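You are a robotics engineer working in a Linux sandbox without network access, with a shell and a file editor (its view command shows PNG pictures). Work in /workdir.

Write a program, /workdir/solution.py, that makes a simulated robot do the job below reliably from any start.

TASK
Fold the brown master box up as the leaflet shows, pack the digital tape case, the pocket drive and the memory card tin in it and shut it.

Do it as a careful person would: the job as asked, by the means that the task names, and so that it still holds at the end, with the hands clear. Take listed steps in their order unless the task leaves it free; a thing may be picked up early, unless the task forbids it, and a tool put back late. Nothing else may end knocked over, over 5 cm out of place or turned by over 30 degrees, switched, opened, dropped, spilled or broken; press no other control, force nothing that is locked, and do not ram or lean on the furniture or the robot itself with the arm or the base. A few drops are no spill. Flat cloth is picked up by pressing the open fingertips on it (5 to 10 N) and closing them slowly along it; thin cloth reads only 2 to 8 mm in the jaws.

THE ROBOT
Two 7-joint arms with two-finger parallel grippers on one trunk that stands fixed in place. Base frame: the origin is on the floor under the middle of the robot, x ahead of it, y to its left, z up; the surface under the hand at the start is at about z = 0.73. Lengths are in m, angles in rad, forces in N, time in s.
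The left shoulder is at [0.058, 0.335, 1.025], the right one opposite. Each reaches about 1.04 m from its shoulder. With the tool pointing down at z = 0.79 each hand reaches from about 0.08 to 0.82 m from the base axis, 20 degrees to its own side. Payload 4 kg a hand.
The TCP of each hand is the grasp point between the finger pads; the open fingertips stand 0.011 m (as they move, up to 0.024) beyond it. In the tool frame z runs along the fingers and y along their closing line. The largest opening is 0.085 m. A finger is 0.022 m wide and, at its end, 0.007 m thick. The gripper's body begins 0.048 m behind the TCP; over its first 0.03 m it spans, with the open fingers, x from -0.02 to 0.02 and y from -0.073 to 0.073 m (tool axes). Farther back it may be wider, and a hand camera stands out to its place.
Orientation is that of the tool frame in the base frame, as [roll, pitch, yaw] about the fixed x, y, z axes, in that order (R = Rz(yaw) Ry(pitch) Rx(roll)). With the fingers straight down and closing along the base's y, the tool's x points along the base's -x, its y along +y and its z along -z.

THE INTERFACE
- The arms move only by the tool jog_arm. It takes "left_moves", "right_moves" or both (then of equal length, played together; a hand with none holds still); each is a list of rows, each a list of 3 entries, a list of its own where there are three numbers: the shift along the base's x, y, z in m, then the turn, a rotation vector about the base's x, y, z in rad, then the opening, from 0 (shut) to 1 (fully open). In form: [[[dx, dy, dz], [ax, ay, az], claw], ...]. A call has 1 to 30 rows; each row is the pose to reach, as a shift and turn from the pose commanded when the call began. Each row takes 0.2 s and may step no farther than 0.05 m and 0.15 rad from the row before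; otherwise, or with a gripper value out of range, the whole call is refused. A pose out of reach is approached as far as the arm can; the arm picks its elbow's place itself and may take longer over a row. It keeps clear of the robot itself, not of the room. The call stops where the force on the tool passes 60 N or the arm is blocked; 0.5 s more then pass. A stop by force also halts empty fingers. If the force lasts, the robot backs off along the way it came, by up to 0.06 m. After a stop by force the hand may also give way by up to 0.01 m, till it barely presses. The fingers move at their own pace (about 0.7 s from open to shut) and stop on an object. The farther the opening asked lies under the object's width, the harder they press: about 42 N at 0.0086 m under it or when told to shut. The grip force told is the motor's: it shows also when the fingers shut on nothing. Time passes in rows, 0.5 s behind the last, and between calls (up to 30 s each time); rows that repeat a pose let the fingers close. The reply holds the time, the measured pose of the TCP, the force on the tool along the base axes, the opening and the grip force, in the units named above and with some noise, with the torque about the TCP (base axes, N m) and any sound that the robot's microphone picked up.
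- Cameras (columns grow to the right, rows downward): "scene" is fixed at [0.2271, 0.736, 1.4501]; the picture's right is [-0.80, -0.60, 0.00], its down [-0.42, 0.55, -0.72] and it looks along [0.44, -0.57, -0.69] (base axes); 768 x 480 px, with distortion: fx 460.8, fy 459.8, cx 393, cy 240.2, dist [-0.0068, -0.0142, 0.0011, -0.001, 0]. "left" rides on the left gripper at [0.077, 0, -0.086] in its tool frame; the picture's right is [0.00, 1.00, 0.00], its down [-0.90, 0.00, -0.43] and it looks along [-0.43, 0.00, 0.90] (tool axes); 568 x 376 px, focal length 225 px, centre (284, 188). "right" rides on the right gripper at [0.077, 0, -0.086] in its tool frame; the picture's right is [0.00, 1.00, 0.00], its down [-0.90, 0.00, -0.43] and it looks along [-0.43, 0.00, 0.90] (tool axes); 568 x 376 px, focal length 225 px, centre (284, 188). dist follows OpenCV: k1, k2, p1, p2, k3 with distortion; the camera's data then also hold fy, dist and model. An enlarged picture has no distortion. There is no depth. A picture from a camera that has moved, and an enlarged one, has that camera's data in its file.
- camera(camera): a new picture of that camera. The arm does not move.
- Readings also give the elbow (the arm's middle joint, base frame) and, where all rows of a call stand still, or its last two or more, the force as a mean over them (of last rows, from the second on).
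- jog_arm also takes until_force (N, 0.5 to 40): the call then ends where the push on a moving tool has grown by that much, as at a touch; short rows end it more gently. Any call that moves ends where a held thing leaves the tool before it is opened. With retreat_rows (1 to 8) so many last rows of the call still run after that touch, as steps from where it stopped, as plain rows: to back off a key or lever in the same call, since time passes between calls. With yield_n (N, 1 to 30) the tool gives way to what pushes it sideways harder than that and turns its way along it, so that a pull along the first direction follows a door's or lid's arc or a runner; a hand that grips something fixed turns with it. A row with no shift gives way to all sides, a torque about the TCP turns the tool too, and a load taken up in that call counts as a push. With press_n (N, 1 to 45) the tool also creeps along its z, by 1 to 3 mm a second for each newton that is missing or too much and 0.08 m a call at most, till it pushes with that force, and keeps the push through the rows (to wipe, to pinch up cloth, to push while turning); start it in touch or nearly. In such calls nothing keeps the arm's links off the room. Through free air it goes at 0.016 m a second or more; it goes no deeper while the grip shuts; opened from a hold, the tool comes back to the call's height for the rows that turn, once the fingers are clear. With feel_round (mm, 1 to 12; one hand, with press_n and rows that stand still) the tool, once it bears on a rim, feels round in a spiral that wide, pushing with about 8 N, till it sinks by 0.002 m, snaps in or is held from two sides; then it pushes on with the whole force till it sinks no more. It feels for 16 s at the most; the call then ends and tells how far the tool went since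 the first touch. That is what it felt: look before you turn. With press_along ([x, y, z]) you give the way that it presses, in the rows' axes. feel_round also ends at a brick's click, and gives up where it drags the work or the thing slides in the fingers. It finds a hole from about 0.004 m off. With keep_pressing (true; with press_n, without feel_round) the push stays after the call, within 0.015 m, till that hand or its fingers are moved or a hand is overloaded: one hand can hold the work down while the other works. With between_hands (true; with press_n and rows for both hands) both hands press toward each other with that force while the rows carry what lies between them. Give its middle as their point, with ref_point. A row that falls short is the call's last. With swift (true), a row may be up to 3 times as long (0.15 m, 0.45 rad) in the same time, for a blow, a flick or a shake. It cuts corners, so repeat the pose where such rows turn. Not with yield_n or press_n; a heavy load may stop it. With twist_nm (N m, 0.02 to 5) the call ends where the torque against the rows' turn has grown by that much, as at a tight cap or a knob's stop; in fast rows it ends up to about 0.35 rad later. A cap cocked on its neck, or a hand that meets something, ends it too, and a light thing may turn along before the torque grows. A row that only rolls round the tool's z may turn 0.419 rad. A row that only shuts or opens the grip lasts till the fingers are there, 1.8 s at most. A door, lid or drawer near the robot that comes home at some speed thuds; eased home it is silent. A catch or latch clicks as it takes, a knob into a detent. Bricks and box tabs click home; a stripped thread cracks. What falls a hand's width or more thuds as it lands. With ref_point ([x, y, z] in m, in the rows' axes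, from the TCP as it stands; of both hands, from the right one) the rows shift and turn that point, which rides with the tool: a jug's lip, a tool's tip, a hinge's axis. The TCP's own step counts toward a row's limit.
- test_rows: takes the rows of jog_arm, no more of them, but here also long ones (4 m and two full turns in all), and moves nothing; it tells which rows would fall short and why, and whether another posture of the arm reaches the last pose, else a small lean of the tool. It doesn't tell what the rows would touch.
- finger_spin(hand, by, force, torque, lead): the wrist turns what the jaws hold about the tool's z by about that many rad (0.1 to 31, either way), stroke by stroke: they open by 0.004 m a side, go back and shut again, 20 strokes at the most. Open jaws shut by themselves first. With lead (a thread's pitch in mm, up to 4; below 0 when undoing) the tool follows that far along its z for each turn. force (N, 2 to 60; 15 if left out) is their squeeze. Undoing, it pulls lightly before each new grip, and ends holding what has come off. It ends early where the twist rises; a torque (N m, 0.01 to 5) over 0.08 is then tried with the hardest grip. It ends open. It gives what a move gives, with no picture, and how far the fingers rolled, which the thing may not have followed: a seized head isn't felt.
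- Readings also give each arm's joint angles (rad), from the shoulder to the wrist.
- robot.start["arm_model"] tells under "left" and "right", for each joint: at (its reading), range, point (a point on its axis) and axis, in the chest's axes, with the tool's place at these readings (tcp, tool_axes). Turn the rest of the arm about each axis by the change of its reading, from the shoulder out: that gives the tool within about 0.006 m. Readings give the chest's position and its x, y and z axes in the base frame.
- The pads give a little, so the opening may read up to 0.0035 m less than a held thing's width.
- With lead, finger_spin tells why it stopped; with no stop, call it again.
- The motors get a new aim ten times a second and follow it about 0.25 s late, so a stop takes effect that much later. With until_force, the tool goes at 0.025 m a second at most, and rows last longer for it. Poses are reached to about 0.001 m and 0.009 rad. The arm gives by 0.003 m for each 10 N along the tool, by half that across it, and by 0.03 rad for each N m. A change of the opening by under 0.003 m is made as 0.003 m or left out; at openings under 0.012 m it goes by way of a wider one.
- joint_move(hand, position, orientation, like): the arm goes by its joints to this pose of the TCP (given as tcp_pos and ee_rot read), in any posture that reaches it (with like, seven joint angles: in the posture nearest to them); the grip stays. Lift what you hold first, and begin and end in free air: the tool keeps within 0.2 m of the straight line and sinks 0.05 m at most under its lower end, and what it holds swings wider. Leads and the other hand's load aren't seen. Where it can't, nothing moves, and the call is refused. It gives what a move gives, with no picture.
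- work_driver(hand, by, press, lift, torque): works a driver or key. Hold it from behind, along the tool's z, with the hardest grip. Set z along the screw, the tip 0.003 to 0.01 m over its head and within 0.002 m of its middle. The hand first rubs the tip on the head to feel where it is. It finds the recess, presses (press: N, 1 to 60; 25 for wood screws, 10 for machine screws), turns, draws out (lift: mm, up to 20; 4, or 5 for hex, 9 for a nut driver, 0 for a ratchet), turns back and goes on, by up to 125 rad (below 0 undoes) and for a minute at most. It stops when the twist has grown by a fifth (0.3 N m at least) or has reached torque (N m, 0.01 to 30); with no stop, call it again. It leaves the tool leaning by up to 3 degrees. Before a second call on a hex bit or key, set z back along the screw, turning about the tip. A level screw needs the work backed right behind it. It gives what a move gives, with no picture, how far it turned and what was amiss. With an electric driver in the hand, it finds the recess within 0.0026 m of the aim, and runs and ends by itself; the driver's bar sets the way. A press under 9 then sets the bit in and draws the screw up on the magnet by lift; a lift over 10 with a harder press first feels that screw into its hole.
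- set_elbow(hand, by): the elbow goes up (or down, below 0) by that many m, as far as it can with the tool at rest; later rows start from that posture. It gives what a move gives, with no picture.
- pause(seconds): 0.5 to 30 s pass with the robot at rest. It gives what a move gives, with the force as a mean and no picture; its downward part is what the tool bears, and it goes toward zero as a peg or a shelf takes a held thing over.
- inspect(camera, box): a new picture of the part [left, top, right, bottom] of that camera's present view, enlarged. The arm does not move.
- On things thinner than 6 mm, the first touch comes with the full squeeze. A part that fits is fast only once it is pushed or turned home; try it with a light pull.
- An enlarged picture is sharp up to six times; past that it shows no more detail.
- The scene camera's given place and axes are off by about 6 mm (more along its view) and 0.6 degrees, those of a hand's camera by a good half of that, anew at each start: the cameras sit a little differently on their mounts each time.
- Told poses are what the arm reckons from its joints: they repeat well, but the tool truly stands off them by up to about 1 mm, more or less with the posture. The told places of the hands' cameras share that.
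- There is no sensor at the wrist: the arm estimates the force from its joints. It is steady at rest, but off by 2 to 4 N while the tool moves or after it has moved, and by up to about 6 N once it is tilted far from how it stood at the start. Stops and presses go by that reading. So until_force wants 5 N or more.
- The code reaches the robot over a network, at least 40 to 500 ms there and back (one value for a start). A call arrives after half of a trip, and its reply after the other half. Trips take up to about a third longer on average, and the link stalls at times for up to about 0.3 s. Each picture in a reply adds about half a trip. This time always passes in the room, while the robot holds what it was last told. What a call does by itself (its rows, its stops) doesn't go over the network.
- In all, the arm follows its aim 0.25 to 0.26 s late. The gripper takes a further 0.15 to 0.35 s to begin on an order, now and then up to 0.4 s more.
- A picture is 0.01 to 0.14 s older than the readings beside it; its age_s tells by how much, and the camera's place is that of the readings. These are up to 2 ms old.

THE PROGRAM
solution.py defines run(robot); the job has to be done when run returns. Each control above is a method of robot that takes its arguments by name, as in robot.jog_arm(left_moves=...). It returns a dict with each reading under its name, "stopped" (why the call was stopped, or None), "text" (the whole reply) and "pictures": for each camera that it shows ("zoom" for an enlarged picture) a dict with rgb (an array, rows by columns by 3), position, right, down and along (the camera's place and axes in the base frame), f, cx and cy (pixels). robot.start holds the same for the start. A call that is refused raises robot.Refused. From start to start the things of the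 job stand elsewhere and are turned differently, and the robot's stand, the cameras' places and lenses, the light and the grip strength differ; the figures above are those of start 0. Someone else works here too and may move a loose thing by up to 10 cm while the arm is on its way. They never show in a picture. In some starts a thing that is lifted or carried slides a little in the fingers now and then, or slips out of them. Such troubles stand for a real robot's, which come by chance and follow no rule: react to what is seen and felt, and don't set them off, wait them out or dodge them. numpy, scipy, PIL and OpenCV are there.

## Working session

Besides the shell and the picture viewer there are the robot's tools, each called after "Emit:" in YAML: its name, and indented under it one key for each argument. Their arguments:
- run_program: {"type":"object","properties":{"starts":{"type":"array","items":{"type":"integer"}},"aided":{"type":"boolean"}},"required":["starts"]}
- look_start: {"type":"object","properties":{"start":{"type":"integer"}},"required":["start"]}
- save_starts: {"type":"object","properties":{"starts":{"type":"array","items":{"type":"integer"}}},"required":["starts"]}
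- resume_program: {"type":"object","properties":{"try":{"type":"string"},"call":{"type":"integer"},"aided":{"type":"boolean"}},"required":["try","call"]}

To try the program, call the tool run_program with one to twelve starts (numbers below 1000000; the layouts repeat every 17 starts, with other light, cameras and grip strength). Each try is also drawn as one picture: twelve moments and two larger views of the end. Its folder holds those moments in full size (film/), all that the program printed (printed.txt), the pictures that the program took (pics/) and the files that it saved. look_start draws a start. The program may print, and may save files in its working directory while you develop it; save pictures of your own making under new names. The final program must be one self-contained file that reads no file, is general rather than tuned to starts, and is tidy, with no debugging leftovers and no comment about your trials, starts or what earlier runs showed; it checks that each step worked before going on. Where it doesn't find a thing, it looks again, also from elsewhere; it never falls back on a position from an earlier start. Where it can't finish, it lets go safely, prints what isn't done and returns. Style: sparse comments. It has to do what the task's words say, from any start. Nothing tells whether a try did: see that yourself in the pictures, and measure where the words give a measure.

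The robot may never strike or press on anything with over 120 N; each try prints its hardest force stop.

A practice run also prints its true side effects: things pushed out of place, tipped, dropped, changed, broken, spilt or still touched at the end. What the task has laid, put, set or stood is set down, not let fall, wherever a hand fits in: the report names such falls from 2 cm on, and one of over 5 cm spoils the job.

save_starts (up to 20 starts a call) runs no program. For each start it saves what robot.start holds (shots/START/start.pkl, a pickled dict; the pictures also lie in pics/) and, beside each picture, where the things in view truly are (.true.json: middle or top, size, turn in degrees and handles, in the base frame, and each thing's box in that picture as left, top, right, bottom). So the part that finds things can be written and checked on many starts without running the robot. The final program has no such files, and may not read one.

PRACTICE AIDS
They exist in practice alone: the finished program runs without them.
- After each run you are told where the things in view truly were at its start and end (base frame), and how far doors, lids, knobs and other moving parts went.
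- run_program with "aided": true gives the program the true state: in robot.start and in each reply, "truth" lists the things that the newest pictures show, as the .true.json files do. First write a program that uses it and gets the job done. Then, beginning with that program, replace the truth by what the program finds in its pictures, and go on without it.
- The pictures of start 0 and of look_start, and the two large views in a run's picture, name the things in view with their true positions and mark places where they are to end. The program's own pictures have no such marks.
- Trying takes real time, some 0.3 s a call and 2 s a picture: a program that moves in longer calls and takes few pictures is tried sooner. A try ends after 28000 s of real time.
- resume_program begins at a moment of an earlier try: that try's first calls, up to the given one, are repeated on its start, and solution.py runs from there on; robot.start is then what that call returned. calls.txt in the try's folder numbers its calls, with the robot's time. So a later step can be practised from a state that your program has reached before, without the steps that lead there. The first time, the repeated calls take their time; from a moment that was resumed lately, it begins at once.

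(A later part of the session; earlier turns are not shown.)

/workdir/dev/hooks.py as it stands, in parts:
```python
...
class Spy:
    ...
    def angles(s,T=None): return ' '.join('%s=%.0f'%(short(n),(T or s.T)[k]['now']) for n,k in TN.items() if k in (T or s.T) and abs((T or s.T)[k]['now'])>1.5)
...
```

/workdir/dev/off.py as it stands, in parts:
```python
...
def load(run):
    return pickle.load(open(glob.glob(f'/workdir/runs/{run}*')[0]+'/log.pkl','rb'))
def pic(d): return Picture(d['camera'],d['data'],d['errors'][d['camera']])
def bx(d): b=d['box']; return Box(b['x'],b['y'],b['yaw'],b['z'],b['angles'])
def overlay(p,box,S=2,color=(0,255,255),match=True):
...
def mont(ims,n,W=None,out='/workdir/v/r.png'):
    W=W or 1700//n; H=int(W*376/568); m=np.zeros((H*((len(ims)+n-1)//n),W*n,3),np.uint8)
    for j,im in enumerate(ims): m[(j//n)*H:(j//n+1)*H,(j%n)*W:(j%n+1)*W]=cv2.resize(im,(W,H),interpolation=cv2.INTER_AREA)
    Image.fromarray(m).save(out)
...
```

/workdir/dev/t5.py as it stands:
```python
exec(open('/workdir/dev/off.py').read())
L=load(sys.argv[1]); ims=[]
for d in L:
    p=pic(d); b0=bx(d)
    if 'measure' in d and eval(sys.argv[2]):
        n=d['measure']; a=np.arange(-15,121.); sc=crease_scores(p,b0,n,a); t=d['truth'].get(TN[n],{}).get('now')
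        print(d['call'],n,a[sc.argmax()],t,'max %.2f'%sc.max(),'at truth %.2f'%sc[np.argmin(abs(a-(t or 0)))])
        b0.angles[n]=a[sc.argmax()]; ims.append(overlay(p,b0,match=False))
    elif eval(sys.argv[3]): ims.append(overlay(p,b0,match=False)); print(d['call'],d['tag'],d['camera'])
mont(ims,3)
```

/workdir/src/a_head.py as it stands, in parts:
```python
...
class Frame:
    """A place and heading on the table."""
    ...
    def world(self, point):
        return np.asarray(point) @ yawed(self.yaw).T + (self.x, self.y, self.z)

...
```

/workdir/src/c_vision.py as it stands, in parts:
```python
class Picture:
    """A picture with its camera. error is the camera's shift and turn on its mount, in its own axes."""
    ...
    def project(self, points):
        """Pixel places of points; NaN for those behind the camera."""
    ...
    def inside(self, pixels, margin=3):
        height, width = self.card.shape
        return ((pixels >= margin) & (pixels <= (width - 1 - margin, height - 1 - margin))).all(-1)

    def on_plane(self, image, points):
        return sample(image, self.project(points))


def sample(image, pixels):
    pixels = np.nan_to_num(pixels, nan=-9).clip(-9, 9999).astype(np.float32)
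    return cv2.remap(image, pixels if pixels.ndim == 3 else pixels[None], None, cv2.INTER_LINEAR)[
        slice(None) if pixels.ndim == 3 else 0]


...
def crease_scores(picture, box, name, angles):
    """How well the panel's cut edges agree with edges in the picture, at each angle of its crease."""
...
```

Emit:
run_program:
  starts: [0,2,9]
  aided: true

```text
start 0: the program ran to its end; ended at 629 s after 333 calls; force stops 0; side effects: none; picture: runs/045_start0/film.png
truly, at the start (base frame, m): brown master box middle [0.611, 0.201, 0.731], turned 4.0 degrees; digital tape case middle [0.696, -0.064, 0.747], turned 86.0 degrees; brown master box inside top [0.611, 0.202, 0.733], turned 4.0 degrees; pocket drive middle [0.784, -0.07, 0.747], turned 86.0 degrees; memory card tin middle [0.872, -0.077, 0.747], turned 86.0 degrees; brown master box left side middle [0.489, 0.192, 0.731], turned to 0.0 degrees (shut 90.0, open 0.0); brown master box left back ear middle [0.481, 0.305, 0.731], turned to 0.0 degrees (shut 90.0, open 0.0); brown master box back wall middle [0.604, 0.314, 0.731], turned to -0.0 degrees (shut 90.0, open 0.0); brown master box left lid wing middle [0.484, 0.417, 0.731], turned to 0.0 degrees (shut 90.0, open 0.0); brown master box left front ear middle [0.496, 0.08, 0.731], turned to -0.0 degrees (shut 90.0, open 0.0); brown master box lid middle [0.597, 0.422, 0.731], turned to 0.0 degrees (shut 90.0, open 0.0); brown master box front wall middle [0.619, 0.088, 0.731], turned to -0.0 degrees (shut 90.0, open 0.0); brown master box wall top middle [0.621, 0.058, 0.731], turned to -0.0 degrees (shut 90.0, open 0.0); brown master box right side middle [0.734, 0.209, 0.731], turned to 0.0 degrees (shut 90.0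, open 0.0); brown master box right back ear middle [0.727, 0.321, 0.731], turned to 0.0 degrees (shut 90.0, open 0.0); brown master box inner wall middle [0.623, 0.029, 0.731], turned to -0.0 degrees (shut 90.0, open 0.0)
truly, at the end (base frame, m): brown master box middle [0.556, 0.129, 0.731], turned -1.0 degrees; digital tape case middle [0.556, 0.178, 0.741], turned 180.0 degrees; brown master box inside top [0.556, 0.131, 0.733], turned -1.0 degrees; pocket drive middle [0.524, 0.1, 0.741], turned 90.0 degrees; memory card tin middle [0.872, -0.077, 0.747], turned 86.0 degrees; masters board middle [0.784, -0.07, 0.734], turned 86.0 degrees; brown master box lid flap middle [0.559, 0.401, 0.87], turned to 49.9 degrees (shut 90.0, open 0.0); yellow choir t-shirt middle [0.83, -0.304, 0.763], its own corners (two of the hem, then the upper outer ends) [[0.764, -0.307, 0.731], [0.82, -0.309, 0.731], [0.858, -0.403, 0.731], [0.772, -0.226, 0.736]], the middle of its top edge [0.912, -0.31, 0.732], 20% lying open; brown master box lid middle [0.558, 0.329, 0.804], turned to -1.0 degrees (shut 90.0, open 0.0); brown master box left lid wing middle [0.466, 0.322, 0.823], turned to 90.4 degrees (shut 90.0, open 0.0); brown master box right lid wing middle [0.649, 0.32, 0.823], turned to 91.2 degrees (shut 90.0, open 0.0); brown master box right front ear middle [0.622, 0.045, 0.759], turned to 89.6 degrees (shut 90.0, open 0.0); brown master box right side middle [0.653, 0.128, 0.758], turned to 89.0 degrees (shut 90.0, open 0.0); master box leaflet middle [0.946, 0.243, 0.863], turned -87.0 degrees; brown master box wall top middle [0.555, 0.046, 0.785], turned to 80.0 degrees (shut 90.0, open 0.0); brown master box inner wall middle [0.555, 0.049, 0.76], turned to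 99.1 degrees (shut 90.0, open 0.0)
truly, parts that move: brown master box left side turns from 90 (shut) to 0 (open) degrees: 0 at the start, 0 to 142.4 on the way, 89 at the end; brown master box left back ear turns from 90 (shut) to 0 (open) degrees: 0 at the start, -17.1 to 143 on the way, 84 at the end; brown master box back wall turns from 90 (shut) to 0 (open) degrees: -0 at the start, -2.4 to 85.5 on the way, 33.3 at the end; brown master box left lid wing turns from 90 (shut) to 0 (open) degrees: 0 at the start, 0 to 153.5 on the way, 90.4 at the end; brown master box left front ear turns from 90 (shut) to 0 (open) degrees: -0 at the start, -17.1 to 143.5 on the way, 89.6 at the end; brown master box lid turns from 90 (shut) to 0 (open) degrees: 0 at the start, -1.4 to 0 on the way, -1 at the end; brown master box front wall turns from 90 (shut) to 0 (open) degrees: -0 at the start, -2.1 to 91.4 on the way, 89.6 at the end; brown master box wall top turns from 90 (shut) to 0 (open) degrees: -0 at the start, -0.1 to 85.1 on the way, 80 at the end
[survey] c11 t20 F2 box 611,202,3.8 err [ 0.4  0.6 -0.2]
[lay_out] c26 t42 F11 box 534,205,0.2 err [ 0.4 -0.7  0.2]
  RS 106/82.9  ! 49 stopped in row 3 (left hand): the held thing left the tool; the commanded pose is now the  {}
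  LS 90/83.3[raise_sides] c56 t102 F13 box 531,207,0.8 err [-4.9  0.6  0.8]
  RFE 83/83.8  RBE 86/84.2  LBE 83/84.0  LFE 84/84.1[turn_ears] c95 t200 F4 box 533,204,-0.8 err [-0.7  0.9  0.2]
  IW 25/24.0[lift_front] c117 t232 F14 box 531,203,-1.2 err [-0.6  1.5 -0.2]
  ! 142  {'heard': 'click, click'}
[roll_front] c146 t285 F32 box 530,205,-1.0 err [-0.5  3.   0. ]
[raise_back] c159 t315 F4 box 545,130,0.0 err [  5. -74.   1.]
  RLW 88/91.3  ! 185 stopped in row 4 (left hand): the held thing left the tool; the commanded pose is now the  {}
  LLW 89/90.5  LF 56/50.0[fold_lid_flaps] c207 t412 F13 box 556,133,-0.8 err 
[lower_tray] c218 t432 F4 box 556,129,-0.5 err [-0.5  0.4  0.5]
  digi q0.90  digi q0.91[pack0] c234 t459 F4 box 555,131,-0.6 err [-1.   1.7  0.4]
  pock q0.78  pock q0.67  pock q0.84  pock q0.84[pack1] c277 t523 F2 box 556,129,0.0 err [-0.3  0.2  1. ]
  memo q0.15  memo q0.23  memo q0.17  memo q0.20  memo q0.23  memo q0.24FAILED in pack2 call 330 Failed("the memory card tin isn't to be seen")
line 1035, in pack
    place, grip = self.find(item)
                  ~~~~~~~~~^^^^^^
line 955, in find
    raise Failed(f"the {item.name} isn't to be seen")

END FW=90 WT=80 IW=99 BW=33 LF=50 LS=89 LLW=90 LFE=90 LBE=84 RS=89 RLW=91 RFE=90 RBE=84

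start 2: the program ran to its end; ended at 459 s after 249 calls; force stops 0; side effects: mb leaflet is still touched; picture: runs/045_start2/film.png
truly, at the start (base frame, m): brown master box middle [0.515, 0.08, 0.731], turned -26.0 degrees; digital tape case middle [0.421, -0.223, 0.747], turned 90.0 degrees; brown master box inside top [0.516, 0.082, 0.733], turned -26.0 degrees; pocket drive middle [0.509, -0.223, 0.747], turned 90.0 degrees; memory card tin middle [0.597, -0.224, 0.747], turned 90.0 degrees; brown master box back wall middle [0.564, 0.182, 0.731], turned to -0.0 degrees (shut 90.0, open 0.0); brown master box left side middle [0.404, 0.134, 0.731], turned to 0.0 degrees (shut 90.0, open 0.0); brown master box right side middle [0.626, 0.027, 0.731], turned to 0.0 degrees (shut 90.0, open 0.0); brown master box left back ear middle [0.453, 0.235, 0.731], turned to 0.0 degrees (shut 90.0, open 0.0); brown master box right back ear middle [0.675, 0.128, 0.731], turned to 0.0 degrees (shut 90.0, open 0.0); brown master box front wall middle [0.466, -0.022, 0.731], turned to -0.0 degrees (shut 90.0, open 0.0); brown master box lid middle [0.612, 0.28, 0.731], turned to 0.0 degrees (shut 90.0, open 0.0); brown master box wall top middle [0.453, -0.048, 0.731], turned to -0.0 degrees (shut 90.0, open 0.0); brown master box left front ear middle [0.355, 0.033, 0.731], turned to -0.0 degrees (shut 90.0, open 0.0); brown master box right front ear middle [0.577, -0.075, 0.731], turned to -0.0 degrees (shut 90.0, open 0.0); brown master box left lid wing middle [0.512, 0.332, 0.731], turned to 0.0 degrees (shut 90.0, open 0.0)
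truly, at the end (base frame, m): brown master box middle [0.499, 0.089, 0.731], turned 0.0 degrees; digital tape case middle [0.421, -0.223, 0.747], turned 90.0 degrees; brown master box inside top [0.499, 0.091, 0.733], turned 0.0 degrees; pocket drive middle [0.509, -0.223, 0.747], turned 90.0 degrees; memory card tin middle [0.597, -0.224, 0.747], turned 90.0 degrees; master box leaflet middle [0.91, 0.057, 0.863], turned -94.0 degrees; brown master box lid flap middle [0.498, 0.362, 0.867], turned to 51.1 degrees (shut 90.0, open 0.0); brown master box lid middle [0.498, 0.29, 0.803], turned to -1.1 degrees (shut 90.0, open 0.0); brown master box right side middle [0.596, 0.09, 0.758], turned to 89.0 degrees (shut 90.0, open 0.0); brown master box left lid wing middle [0.407, 0.282, 0.822], turned to 91.5 degrees (shut 90.0, open 0.0); brown master box right lid wing middle [0.59, 0.282, 0.822], turned to 92.0 degrees (shut 90.0, open 0.0); brown master box right back ear middle [0.566, 0.176, 0.759], turned to 84.0 degrees (shut 90.0, open 0.0); brown master box right front ear middle [0.567, 0.006, 0.759], turned to 89.6 degrees (shut 90.0, open 0.0); orange record cloth middle [0.678, 0.663, 0.75], its own corners [[0.665, 0.655, 0.731], [0.605, 0.59, 0.736], [0.745, 0.6, 0.731], [0.72, 0.738, 0.731]], 29% lying open; brown master box back wall middle [0.499, 0.198, 0.746], turned to 32.6 degrees (shut 90.0, open 0.0); brown master box wall top middle [0.499, 0.006, 0.785], turned to 82.6 degrees (shut 90.0, open 0.0)
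truly, parts that move: brown master box back wall turns from 90 (shut) to 0 (open) degrees: -0 at the start, -2 to 85.4 on the way, 32.6 at the end; brown master box left side turns from 90 (shut) to 0 (open) degrees: 0 at the start, 0 to 144.2 on the way, 89 at the end; brown master box right side turns from 90 (shut) to 0 (open) degrees: 0 at the start, 0 to 142.4 on the way, 89 at the end; brown master box left back ear turns from 90 (shut) to 0 (open) degrees: 0 at the start, -22 to 141.2 on the way, 84 at the end; brown master box right back ear turns from 90 (shut) to 0 (open) degrees: 0 at the start, -17.1 to 141.1 on the way, 84 at the end; brown master box front wall turns from 90 (shut) to 0 (open) degrees: -0 at the start, -1.3 to 91.3 on the way, 89.5 at the end; brown master box lid turns from 90 (shut) to 0 (open) degrees: 0 at the start, -1.1 to 0.2 on the way, -1.1 at the end; brown master box wall top turns from 90 (shut) to 0 (open) degrees: -0 at the start, -0.1 to 88.5 on the way, 82.6 at the end
[survey] c11 t20 F3 box 516,81,-25.6 err [1.  0.9 0.4]
[lay_out] c34 t51 F14 box 503,170,-1.7 err [ 1.1 -0.1  0.3]
  RS 86/83.4  LS 106/84.3[raise_sides] c66 t117 F12 box 499,172,-1.0 err [-1.6  0.5  1. ]
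  RFE 83/84.1  RBE 83/82.5  LBE 77/82.9  LFE 81/82.2[turn_ears] c109 t213 F5 box 499,169,-2.0 err [-0.2  1.   0. ]
  IW 25/23.3[lift_front] c131 t245 F13 box 499,167,-2.3 err [ 0.9 -0.2 -0.3]
  ! 145 stopped in row 4 (right hand): the held thing left the tool; the commanded pose is now the {}
  ! 147 stopped in row 4 (right hand): the held thing left the tool; the commanded pose is now the {}
  ! 157  {'heard': 'click, click'}
[roll_front] c162 t299 F34 box 497,169,-2.5 err [ 1.1  1.7 -0.5]
[raise_back] c175 t330 F6 box 500,90,0.0 err [ -7. -77.   3.]
  RLW 92/92.1  LLW 91/91.6  LF 51/51.2[fold_lid_flaps] c223 t429 F12 box 502,91,-0.1 err 
[lower_tray] c234 t448 F3 box 498,89,0.5 err [-0.6  0.4  0.5]
  digi q0.57  digi q0.47  digi q0.55  digi q0.53  digi q0.51  digi q0.54FAILED in pack0 call 246 Failed("the digital tape case isn't to be seen")
line 1035, in pack
    place, grip = self.find(item)
                  ~~~~~~~~~^^^^^^
line 955, in find
    raise Failed(f"the {item.name} isn't to be seen")

END FW=90 WT=83 IW=97 BW=33 LF=51 LS=89 LLW=92 LFE=90 LBE=84 RS=89 RLW=92 RFE=90 RBE=84

start 9: the program ran to its end; ended at 70 s after 50 calls; force stops 0; side effects: none; picture: runs/045_start9/film.png
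truly, at the start (base frame, m): brown master box middle [0.639, 0.256, 0.731], turned 32.0 degrees; digital tape case middle [0.85, -0.024, 0.747], turned -74.0 degrees; brown master box inside top [0.639, 0.257, 0.733], turned 32.0 degrees; pocket drive middle [0.765, -0.048, 0.747], turned -74.0 degrees; memory card tin middle [0.68, -0.072, 0.747], turned -74.0 degrees; brown master box left back ear middle [0.476, 0.287, 0.731], turned to 0.0 degrees (shut 90.0, open 0.0); brown master box left side middle [0.535, 0.191, 0.731], turned to 0.0 degrees (shut 90.0, open 0.0); brown master box back wall middle [0.58, 0.352, 0.731], turned to -0.0 degrees (shut 90.0, open 0.0); brown master box left lid wing middle [0.426, 0.388, 0.731], turned to 0.0 degrees (shut 90.0, open 0.0); brown master box lid middle [0.524, 0.444, 0.731], turned to -0.0 degrees (shut 90.0, open 0.0); masters board middle [0.765, -0.048, 0.734], turned -74.0 degrees; brown master box left front ear middle [0.594, 0.096, 0.731], turned to -0.0 degrees (shut 90.0, open 0.0); yellow choir t-shirt middle [0.83, -0.254, 0.763], its own corners (two of the hem, then the upper outer ends) [[0.764, -0.257, 0.731], [0.82, -0.259, 0.731], [0.858, -0.353, 0.731], [0.772, -0.176, 0.736]], the middle of its top edge [0.912, -0.26, 0.732], 20% lying open; brown master box front wall middle [0.699, 0.159, 0.731], turned to -0.0 degrees (shut 90.0, open 0.0); brown master box right back ear middle [0.685, 0.416, 0.731], turned to 0.0 degrees (shut 90.0, open 0.0); brown master box wall top middle [0.714, 0.134, 0.731], turned to -0.0 degrees (shut 90.0, open 0.0)
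truly, at the end (base frame, m): brown master box middle [0.577, 0.214, 0.731], turned 10.0 degrees; digital tape case middle [0.85, -0.024, 0.747], turned -74.0 degrees; brown master box inside top [0.577, 0.216, 0.733], turned 10.0 degrees; pocket drive middle [0.765, -0.048, 0.747], turned -74.0 degrees; memory card tin middle [0.68, -0.072, 0.747], turned -74.0 degrees; brown master box lid middle [0.537, 0.432, 0.731], turned to -0.0 degrees (shut 90.0, open 0.0); brown master box front wall middle [0.598, 0.103, 0.732], turned to 0.0 degrees (shut 90.0, open 0.0); brown master box wall top middle [0.603, 0.074, 0.732], turned to -0.0 degrees (shut 90.0, open 0.0); brown master box left front ear middle [0.477, 0.082, 0.732], turned to 0.0 degrees (shut 90.0, open 0.0); brown master box back wall middle [0.557, 0.326, 0.731], turned to 0.0 degrees (shut 90.0, open 0.0); brown master box inner wall middle [0.608, 0.045, 0.732], turned to -0.0 degrees (shut 90.0, open 0.0); brown master box left side middle [0.456, 0.192, 0.732], turned to 0.0 degrees (shut 90.0, open 0.0); brown master box right lid wing middle [0.648, 0.456, 0.732], turned to 0.0 degrees (shut 90.0, open 0.0); brown master box left lid wing middle [0.426, 0.415, 0.732], turned to 0.0 degrees (shut 90.0, open 0.0); brown master box lid flap middle [0.519, 0.534, 0.732], turned to 0.0 degrees (shut 90.0, open 0.0); brown master box right back ear middle [0.678, 0.347, 0.732], turned to 0.0 degrees (shut 90.0, open 0.0)
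truly, parts that move: brown master box left back ear turns from 90 (shut) to 0 (open) degrees: 0 at the start, 0 to 0 on the way, 0 at the end; brown master box left side turns from 90 (shut) to 0 (open) degrees: 0 at the start, 0 to 0 on the way, 0 at the end; brown master box back wall turns from 90 (shut) to 0 (open) degrees: -0 at the start, -0 to -0 on the way, 0 at the end; brown master box left lid wing turns from 90 (shut) to 0 (open) degrees: 0 at the start, 0 to 0 on the way, 0 at the end; brown master box lid turns from 90 (shut) to 0 (open) degrees: -0 at the start, -0 to -0 on the way, -0 at the end; brown master box left front ear turns from 90 (shut) to 0 (open) degrees: -0 at the start, -0 to -0 on the way, 0 at the end; brown master box front wall turns from 90 (shut) to 0 (open) degrees: -0 at the start, -0 to -0 on the way, 0 at the end; brown master box right back ear turns from 90 (shut) to 0 (open) degrees: 0 at the start, 0 to 0 on the way, 0 at the end
[survey] c11 t22 F3 box 641,256,31.4 err [ 1.5  0.2 -0.6]
FAILED in lay_out call 47 Failed("the blank can't be slid into place")
line 710, in lay_out
    raise Failed("the blank can't be slid into place")

END
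```

```bash
cd /workdir; python dev/t5.py 045_start0 "d['tag']=='raise_sides' or d['measure']=='flap'" "d['tag']=='pack2' and d['fn'][0]=='find' and d['call']<290"; cp v/r.png v/r0.png; python dev/t5.py 045_start2 "d['measure'] in (('side',-1),('ear',-1,1))" "d['tag']=='pack0' and d['fn'][0]=='find' and d['call']<238"; python -c "
from PIL import Image
a,b=Image.open('v/r0.png'),Image.open('v/r.png'); m=Image.new('RGB',(a.width,a.height+b.height)); m.paste(a,(0,0)); m.paste(b,(0,a.height)); m.save('v/r.png')"
```

```text
Traceback (most recent call last):
  File "/workdir/dev/t5.py", line 4, in <module>
    p=pic(d); b0=bx(d)
                 ~~^^^
  File "<string>", line 8, in bx
TypeError: 'NoneType' object is not subscriptable
Traceback (most recent call last):
  File "/workdir/dev/t5.py", line 4, in <module>
    p=pic(d); b0=bx(d)
                 ~~^^^
  File "<string>", line 8, in bx
TypeError: 'NoneType' object is not subscriptable
```

View /workdir/v/r.png

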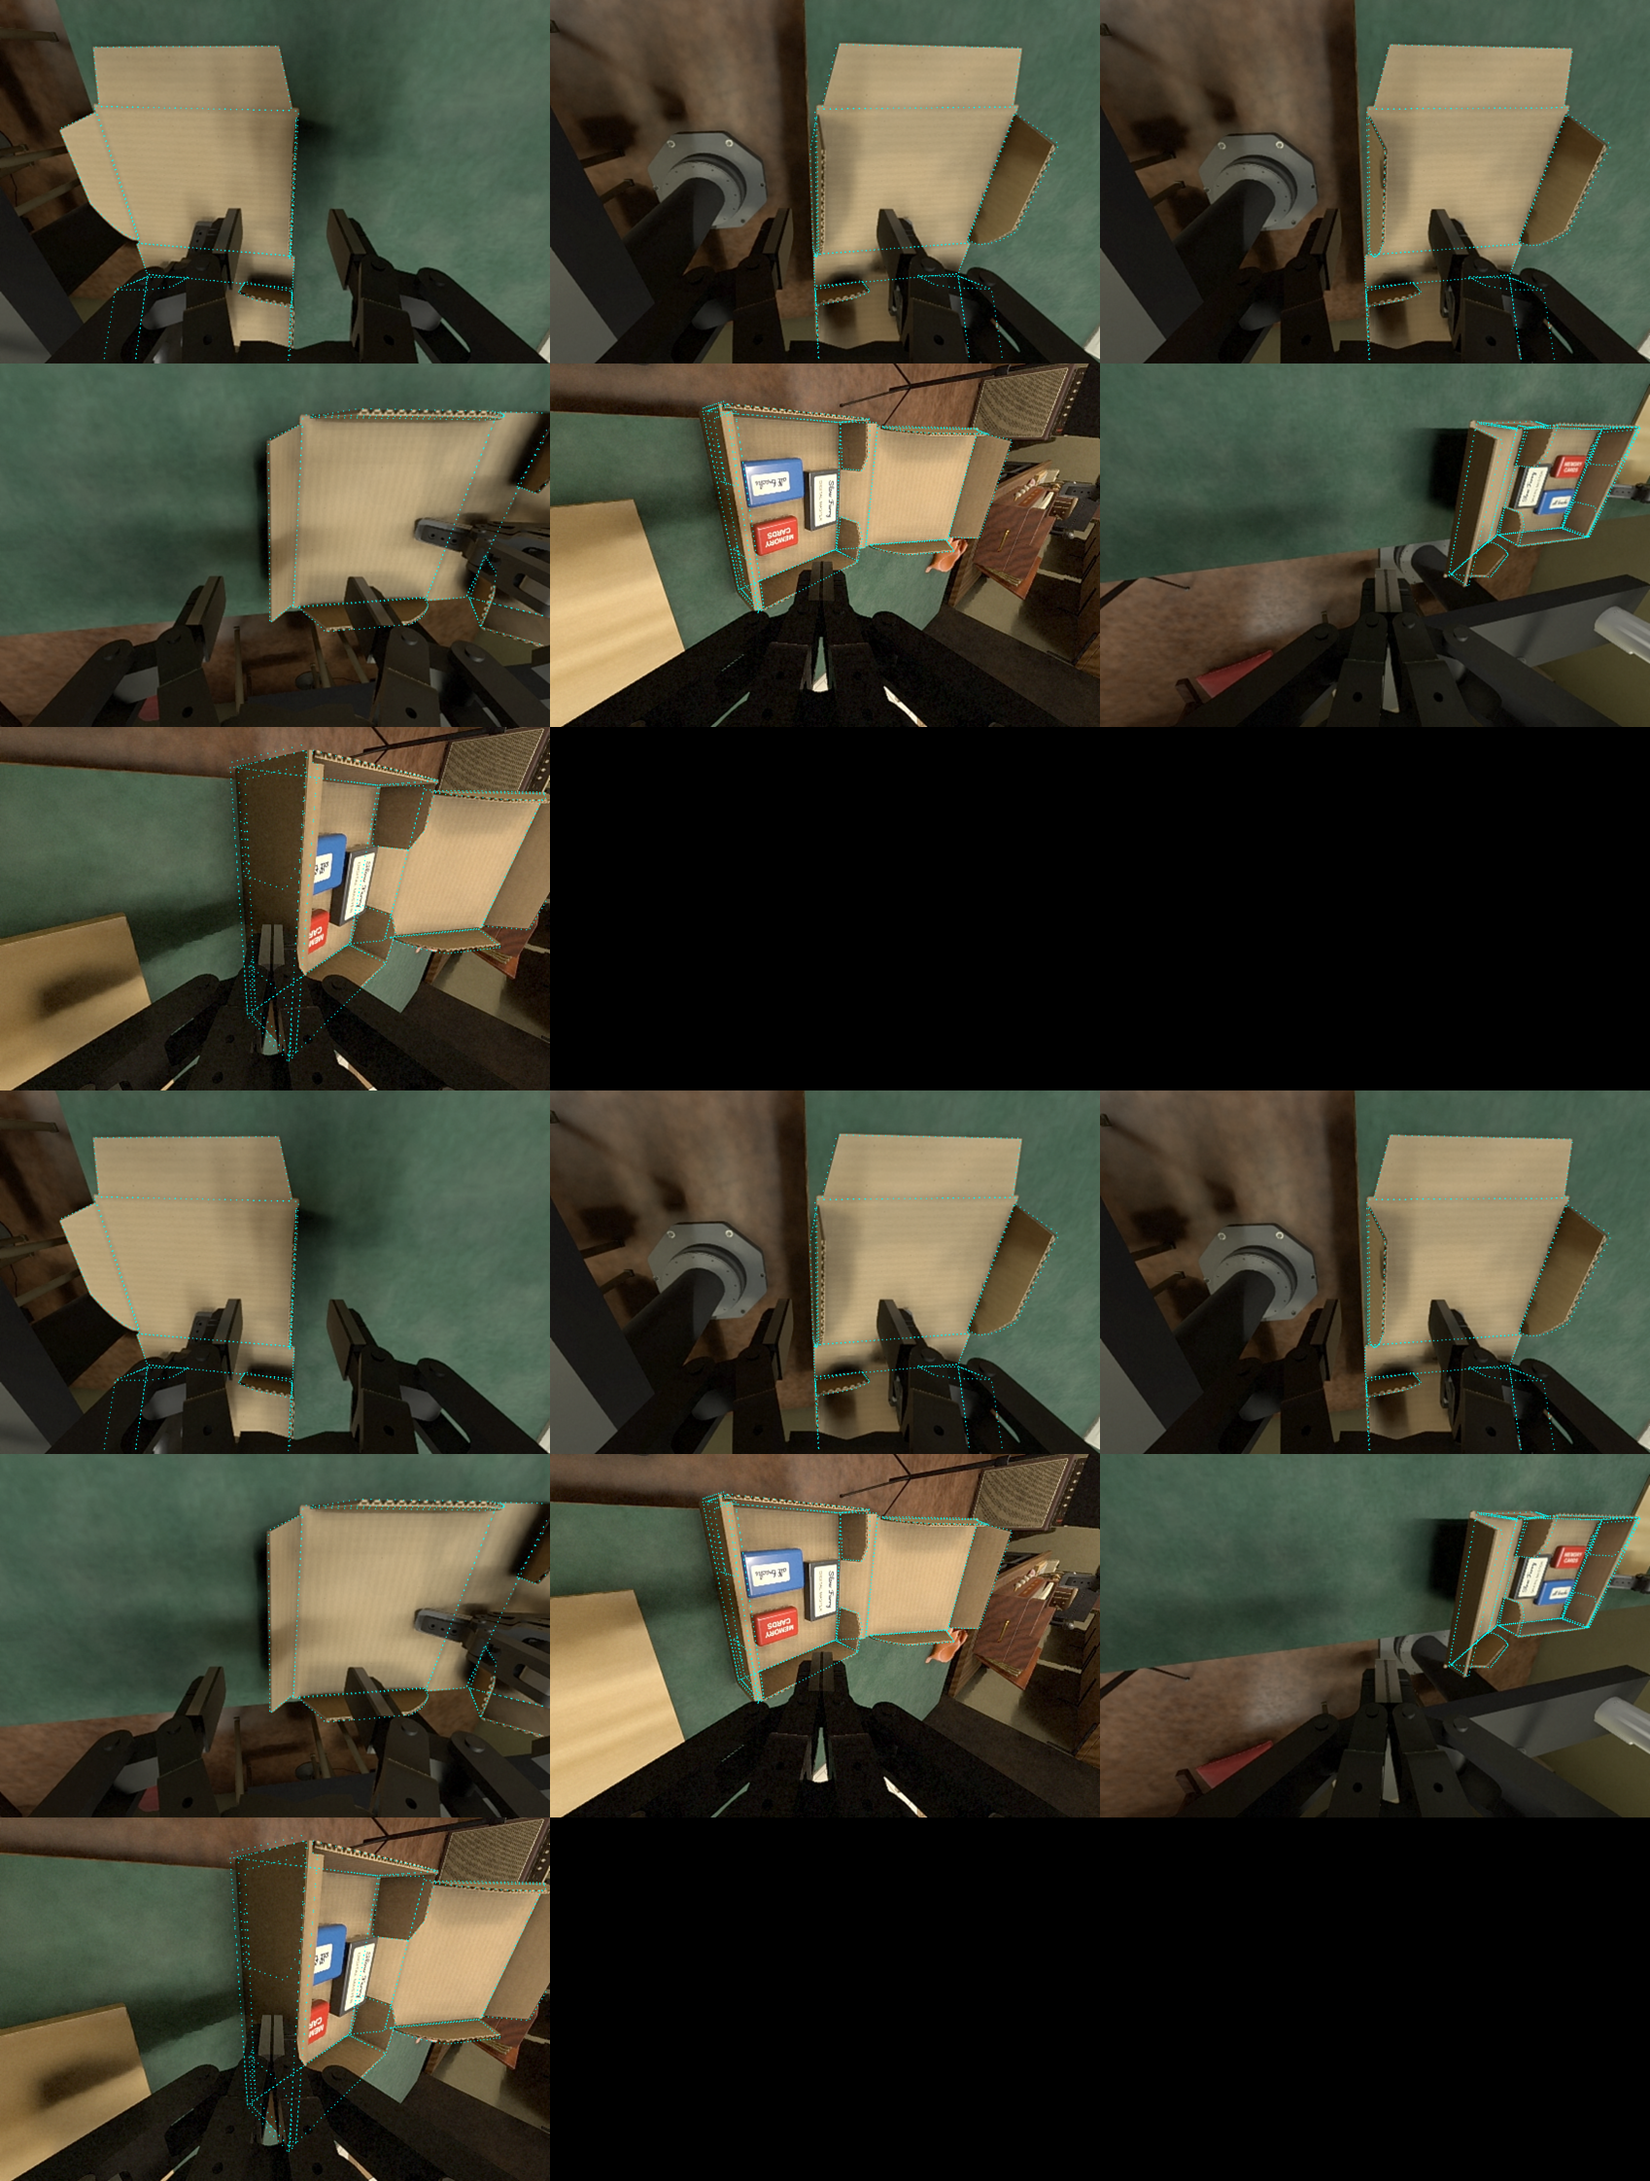

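```bash
cd /workdir; cat > dev/t5.py <<'E'
# t5.py run:call,call run:call ...
exec(open('/workdir/dev/off.py').read())
import os
if os.path.exists('/workdir/v/r.png'): os.remove('/workdir/v/r.png')
ims=[]
for arg in sys.argv[1:]:
    run,calls=arg.split(':'); L=load(run)
    if not calls: print(run,' '.join('%d%s:%s'%(d['call'],d['camera'][0],d['fn'][0][:4]) for d in L)); continue
    for d in L:
        if str(d['call']) not in calls.split(','): continue
        p=pic(d); b0=bx(d) if d['box'] else None
        if 'measure' in d:
            n=d['measure']; a=np.arange(-15,121.); sc=crease_scores(p,b0,n,a); b0.angles[n]=a[sc.argmax()]
        ims.append(overlay(p,b0,match=False))
if ims: mont(ims,3,W=520)
E
python dev/t5.py 045_start0: 045_start2: 045_start9:
```

```text
045_start0 2l:surv 3r:surv 5l:surv 6r:surv 8l:surv 9r:surv 13l:look 19l:look 25l:look 29r:look 33l:look 43l:meas 45l:look 53l:meas 58r:look 62l:look 68l:meas 70l:look 76l:meas 78l:look 84l:meas 86l:look 92l:meas 98l:look 102r:look 113r:meas 119l:look 123r:look 150l:look 163r:look 164s:look 165l:look 169l:look 179l:meas 181l:look 189l:meas 192l:look 203l:meas 210l:look 216l:look 220r:find 227r:look 233r:find 236r:find 240r:look 242r:look 243s:look 246r:find 253r:look 254s:look 255l:look 261r:find 268r:look 269s:look 270l:look 276r:find 280r:find 284r:look 286r:look 287s:look 290r:find 294r:look 296r:look 297s:look 300r:find 304r:look 306r:look 307s:look 310r:find 314r:look 316r:look 317s:look 320r:find 324r:look 326r:look 327s:look 330r:find 331s:run 332l:run 333r:run
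045_start2 2l:surv 3r:surv 5l:surv 6r:surv 8l:surv 9r:surv 13l:look 19l:look 21l:look 27l:look 33l:look 37r:look 41l:look 51l:meas 53l:look 63l:meas 68r:look 72l:look 73s:look 74r:look 80l:meas 82l:look 83s:look 84r:look 90l:meas 92l:look 98l:meas 100l:look 106l:meas 112l:look 116r:look 127r:meas 133l:look 137r:look 166l:look 179r:look 183l:look 193l:meas 195l:look 205l:meas 208l:look 219l:meas 226l:look 232l:look 236r:find 238r:find 240r:find 242r:find 244r:find 246r:find 247s:run 248l:run 249r:run
045_start9 2l:surv 3r:surv 5l:surv 6r:surv 8l:surv 9r:surv 13l:look 19l:look 20s:look 21r:look 23l:look 29l:look 30s:look 31r:look 33l:look 39l:look 40s:look 41r:look 43l:look 48s:run 49l:run 50r:run
```

```bash
cd /workdir; python dev/t5.py 045_start0:43,203,280 045_start2:63,98,236,238 045_start9:13,19,23,43,48
```

```text
(no output)
```

View /workdir/v/r.png

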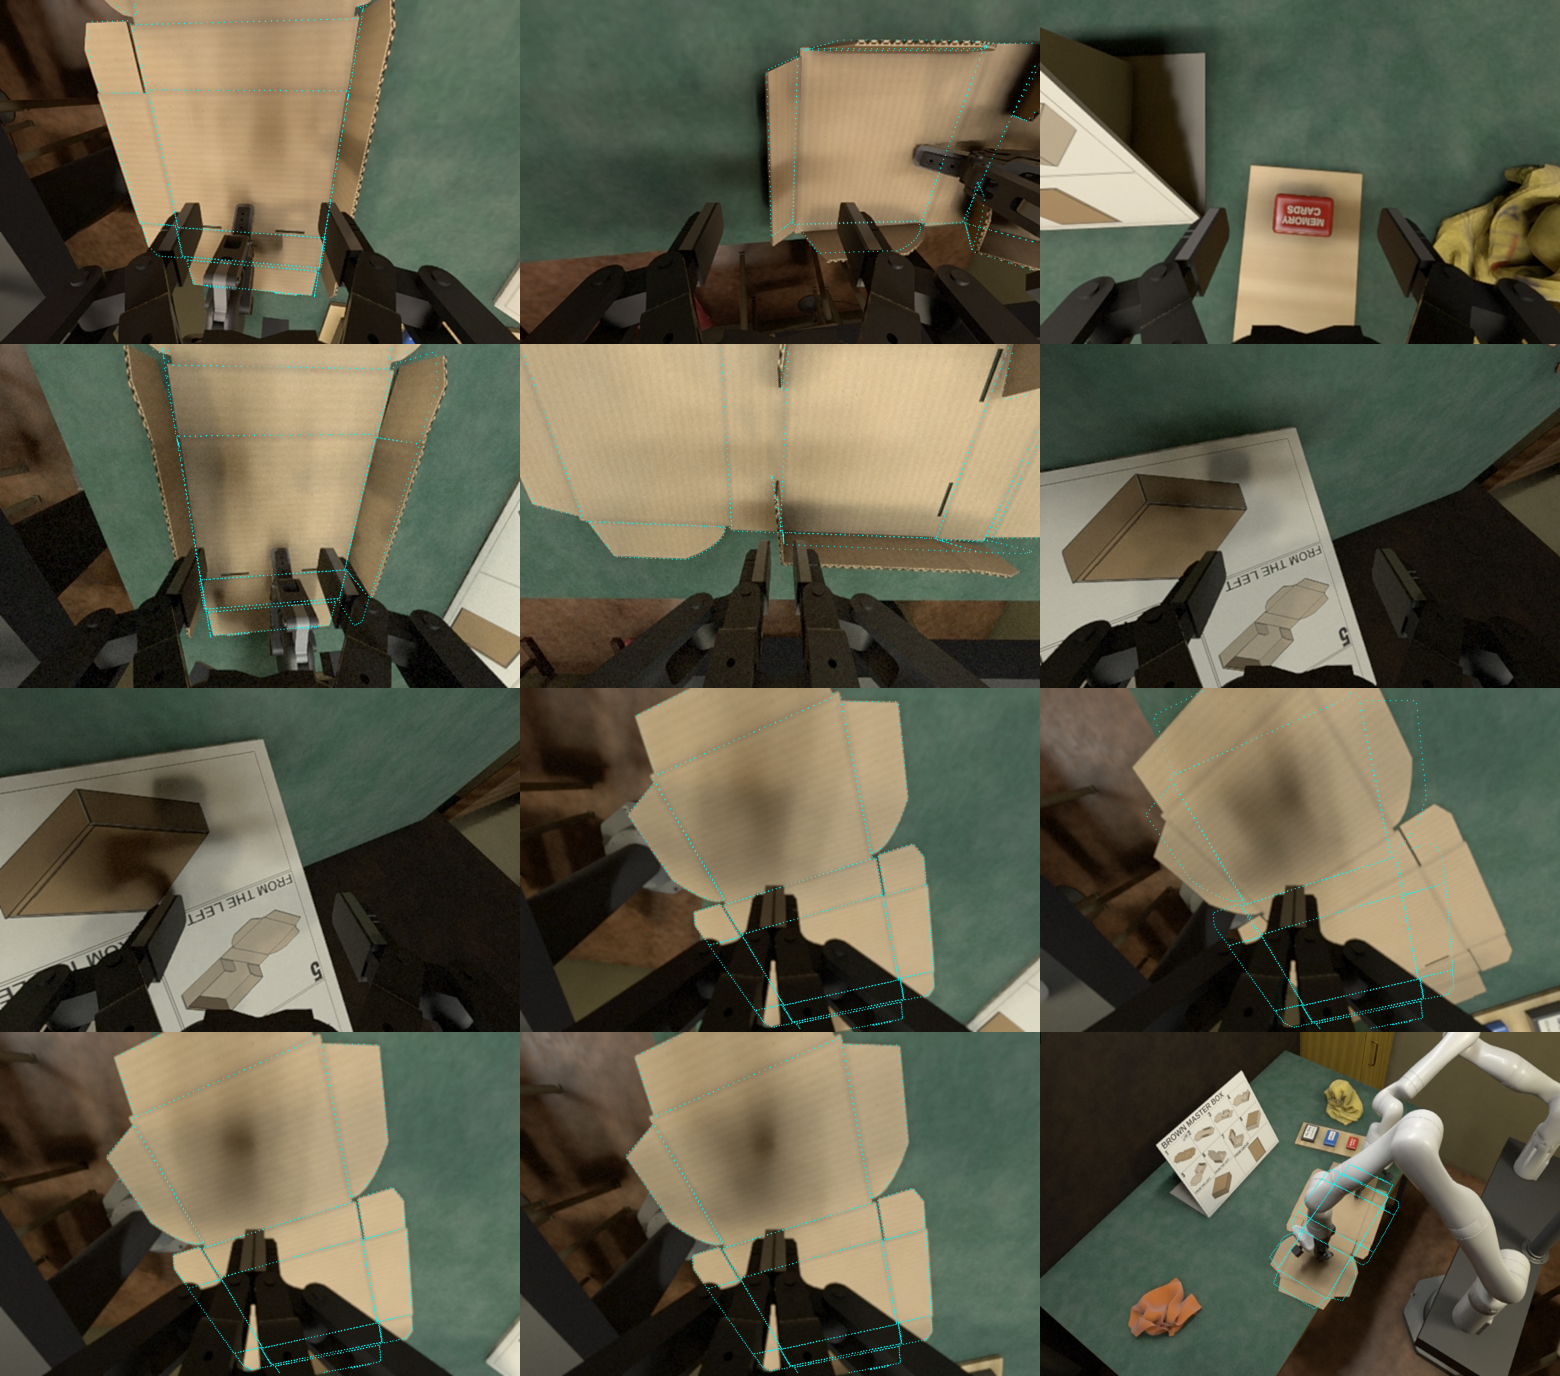

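```bash
cd /workdir; cat > dev/t7.py <<'E'
exec(open('/workdir/dev/off.py').read())
for run in sys.argv[1:]:
    print(run,end=': ')
    for d in load(run):
        t=d['truth'].get('brown master box')
        if t and d['tag']=='lay_out' and d['camera']=='left': print(d['call'],'%.0f,%.0f,%.0f'%(t['centre'][0]*1e3,t['centre'][1]*1e3,t['yaw']),'(%.0f,%.0f,%.0f)'%(d['box']['x'],d['box']['y'],d['box']['yaw']),end='; ')
    print()
E
python dev/t7.py 045_start9 045_start2 045_start0
```

```text
045_start9: 13 639,256,32 (641,256,31); 19 606,226,19 (555,215,2); 23 606,226,19 (607,226,19); 29 595,219,15 (551,212,2); 33 595,219,15 (596,220,15); 39 582,215,12 (550,211,2); 43 582,215,12 (583,216,12); 49 577,214,10 (549,211,1); 
045_start2: 13 515,80,-26 (516,81,-26); 19 506,164,-6 (502,161,-2); 21 506,164,-6 (507,164,-5); 27 502,169,-2 (501,169,-1); 33 502,170,-2 (500,170,-0); 
045_start0: 13 611,201,4 (611,202,4); 19 544,207,1 (538,205,0); 25 534,206,0 (531,205,0); 
```

Emit:
save_starts:
  starts: [17,18,19,20,21,22,23,24,25,26,27,28,29,30,31,32,33]

```text
shots/17: start.pkl, pics/000_scene.true.json, pics/000_right.true.json, pics/000_left.true.json
shots/18: start.pkl, pics/000_scene.true.json, pics/000_right.true.json, pics/000_left.true.json
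shots/19: start.pkl, pics/000_scene.true.json, pics/000_right.true.json, pics/000_left.true.json
shots/20: start.pkl, pics/000_scene.true.json, pics/000_right.true.json, pics/000_left.true.json
shots/21: start.pkl, pics/000_scene.true.json, pics/000_right.true.json, pics/000_left.true.json
shots/22: start.pkl, pics/000_scene.true.json, pics/000_right.true.json, pics/000_left.true.json
shots/23: start.pkl, pics/000_scene.true.json, pics/000_right.true.json, pics/000_left.true.json
shots/24: start.pkl, pics/000_scene.true.json, pics/000_right.true.json, pics/000_left.true.json
shots/25: start.pkl, pics/000_scene.true.json, pics/000_right.true.json, pics/000_left.true.json
shots/26: start.pkl, pics/000_scene.true.json, pics/000_right.true.json, pics/000_left.true.json
shots/27: start.pkl, pics/000_scene.true.json, pics/000_right.true.json, pics/000_left.true.json
shots/28: start.pkl, pics/000_scene.true.json, pics/000_right.true.json, pics/000_left.true.json
shots/29: start.pkl, pics/000_scene.true.json, pics/000_right.true.json, pics/000_left.true.json
shots/30: start.pkl, pics/000_scene.true.json, pics/000_right.true.json, pics/000_left.true.json
shots/31: start.pkl, pics/000_scene.true.json, pics/000_right.true.json, pics/000_left.true.json
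shots/32: start.pkl, pics/000_scene.true.json, pics/000_right.true.json, pics/000_left.true.json
shots/33: start.pkl, pics/000_scene.true.json, pics/000_right.true.json, pics/000_left.true.json
```

```bash
cd /workdir; cat >> dev/off.py <<'E'
import json,os
def shot(k):
    st=pickle.load(open(f'/workdir/shots/{k}/start.pkl','rb')); T={}
    for f in glob.glob(f'/workdir/shots/{k}/pics/*.true.json'):
        j=json.load(open(f)); j=j if isinstance(j,list) else j.get('things',j)
        for t in j: T[t['name']]=t
    return {c:Picture(c,d,np.zeros(6)) for c,d in st['pictures'].items()},T
E
cat > dev/t8.py <<'E'
exec(open('/workdir/dev/off.py').read())
rows=[]
for k in range(34):
    ps,T=shot(k); t=T['pocket drive']; f=Frame(t['centre'][0]*1e3,t['centre'][1]*1e3,t['yaw'],755)
    g=np.stack(np.meshgrid(np.arange(-60,60,1.1),np.arange(-135,135,1.1),indexing='ij'),-1); P=f.world(np.dstack([g,0*g[...,0]]))
    rows.append(ps['right'].on_plane(np.asarray(ps['right'].data['rgb']),P))
rows+= [0*rows[0]]*2
Image.fromarray(np.vstack([np.hstack(rows[i:i+6]) for i in range(0,36,6)])).save('/workdir/v/r.png')
E
python dev/t8.py
```

```text
(no output)
```

View /workdir/v/r.png

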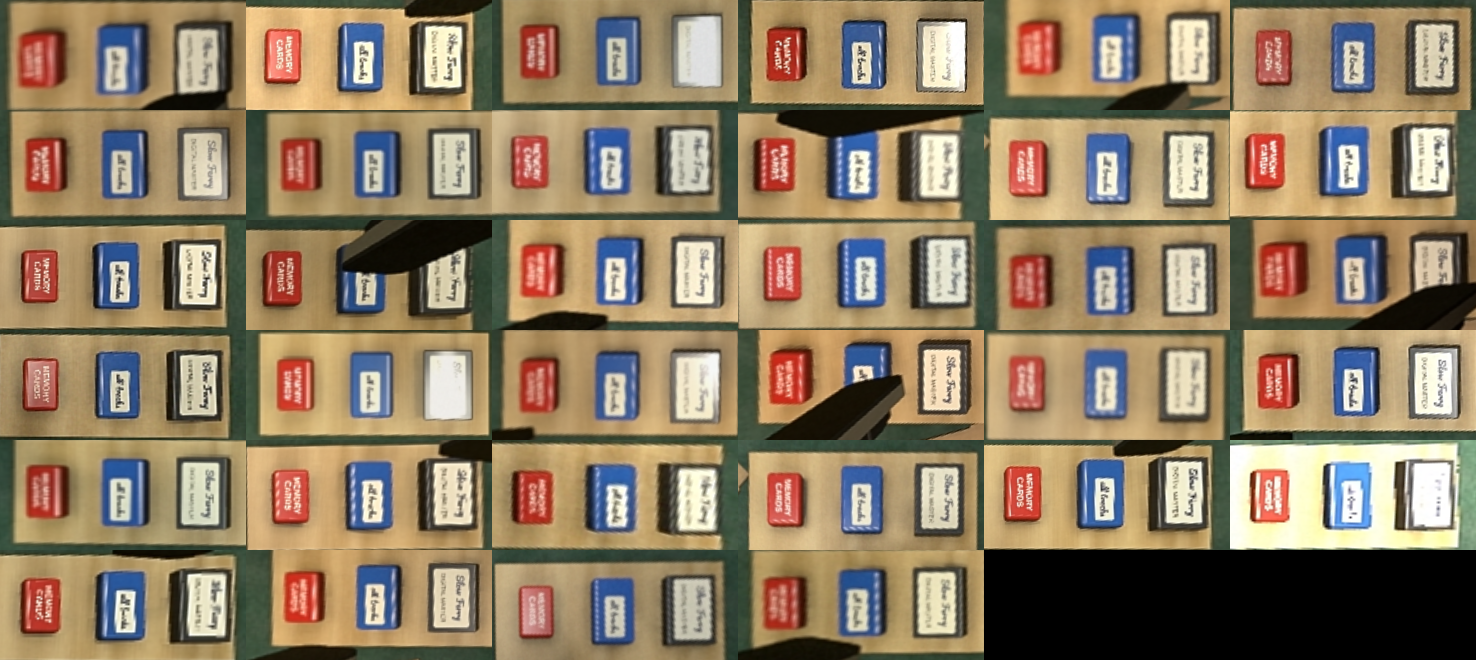

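```bash
cd /workdir; cat > dev/t9.py <<'E'
exec(open('/workdir/dev/off.py').read())
np.set_printoptions(precision=2)
D={}
for k in range(34):
    ps,T=shot(k)
    for c,p in ps.items():
        raw=p.rgb+2; tab=np.median(raw[p.table>0],0); D.setdefault('table raw',[]).append((np.log(tab[0]/tab[1]),np.log(tab[2]/tab[1]),tab[1],k,c))
        def add(name,key,pts,z):
            t=T.get(key)
            if not t: return
            f=Frame(t['centre'][0]*1e3,t['centre'][1]*1e3,t['yaw'],z); px=p.project(f.world(np.array([(*q,0) for q in pts],float)))
            if not p.inside(px).all(): return
            v=np.median(sample(raw,px),0); w=v/tab
            if v.max()<25 and name!='rim': return
            D.setdefault(name,[]).append((np.log(w[0]/w[1]),np.log(w[2]/w[1]),v[1],k,c)); D.setdefault(name+' raw',[]).append((np.log(v[0]/v[1]),np.log(v[2]/v[1]),v[1],k,c))
        if c!='right': add('card','brown master box',[(x,y) for x in (-50,0,50) for y in (-40,0,40,200,250)],733)
        if c=='right':
            add('board','pocket drive',[(x,y) for x in (-20,0,20) for y in (-46,46)],739)
            add('label','digital tape case',[(x,y) for x in (-28,-15,0,15,28) for y in (-17,0,17)],755)
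            add('rim','digital tape case',[(x,y) for x in (-25,0,25) for y in (-26,26)],755)
            add('tin','memory card tin',[(x,y) for x in (-20,0,20) for y in (-15,15)],755)
            add('drive','pocket drive',[(x,y) for x in (-20,0,20) for y in (-18,18)],755)
for n,v in D.items():
    a=np.array([x[:3] for x in v]); q=(0,5,50,95,100)
    print('%-10s'%n,len(v),'a',np.percentile(a[:,0],q),'b',np.percentile(a[:,1],q),'a-b',np.percentile(a[:,0]-a[:,1],q),'G',np.percentile(a[:,2],q).astype(int))
E
python dev/t9.py
```

```text
table raw  102 a [-0.36 -0.34 -0.29 -0.23 -0.19] b [-0.34 -0.32 -0.26 -0.2  -0.16] a-b [-0.18 -0.12 -0.02  0.07  0.11] G [ 54  62  72  87 156]
card       68 a [0.45 0.47 0.48 0.5  0.52] b [-0.12 -0.12 -0.09 -0.07 -0.07] a-b [0.53 0.55 0.57 0.6  0.61] G [112 127 145 174 194]
card raw   68 a [0.13 0.14 0.19 0.24 0.28] b [-0.43 -0.4  -0.35 -0.3  -0.24] a-b [0.37 0.46 0.55 0.64 0.69] G [112 127 145 174 194]
board      34 a [0.23 0.4  0.45 0.48 0.49] b [-0.13 -0.13 -0.08  0.    0.23] a-b [0.12 0.35 0.53 0.59 0.59] G [107 133 156 177 256]
board raw  34 a [0.   0.1  0.16 0.21 0.25] b [-0.44 -0.43 -0.36 -0.26 -0.04] a-b [0.1  0.34 0.51 0.62 0.69] G [107 133 156 177 256]
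label      34 a [0.23 0.28 0.32 0.34 0.34] b [0.11 0.11 0.15 0.24 0.29] a-b [-0.01  0.04  0.17  0.22  0.23] G [152 172 217 250 255]
label raw  34 a [-0.02 -0.01  0.03  0.07  0.09] b [-0.2  -0.17 -0.13 -0.02 -0.  ] a-b [-0.    0.02  0.15  0.23  0.25] G [152 172 217 250 255]
rim        34 a [0.22 0.26 0.36 0.41 0.41] b [-0.01  0.02  0.09  0.19  0.24] a-b [0.07 0.1  0.26 0.38 0.41] G [ 60  65 103 158 160]
rim raw    34 a [-0.04 -0.01  0.07  0.13  0.16] b [-0.3  -0.28 -0.19 -0.09 -0.08] a-b [0.09 0.11 0.24 0.4  0.41] G [ 60  65 103 158 160]
tin        34 a [0.49 0.68 1.06 1.3  1.3 ] b [-0.16 -0.07  0.03  0.12  0.14] a-b [0.52 0.64 1.04 1.27 1.31] G [ 51  65  84 149 164]
tin raw    34 a [0.25 0.4  0.77 0.99 1.  ] b [-0.41 -0.39 -0.26 -0.15 -0.13] a-b [0.59 0.65 1.03 1.27 1.31] G [ 51  65  84 149 164]
drive      34 a [-0.18 -0.14  0.03  0.27  0.32] b [0.24 0.33 0.64 0.76 0.77] a-b [-0.89 -0.85 -0.61 -0.06  0.09] G [ 61  84 103 146 170]
drive raw  34 a [-0.47 -0.42 -0.27  0.02  0.08] b [-0.08  0.03  0.37  0.48  0.51] a-b [-0.94 -0.88 -0.62 -0.01  0.16] G [ 61  84 103 146 170]
```

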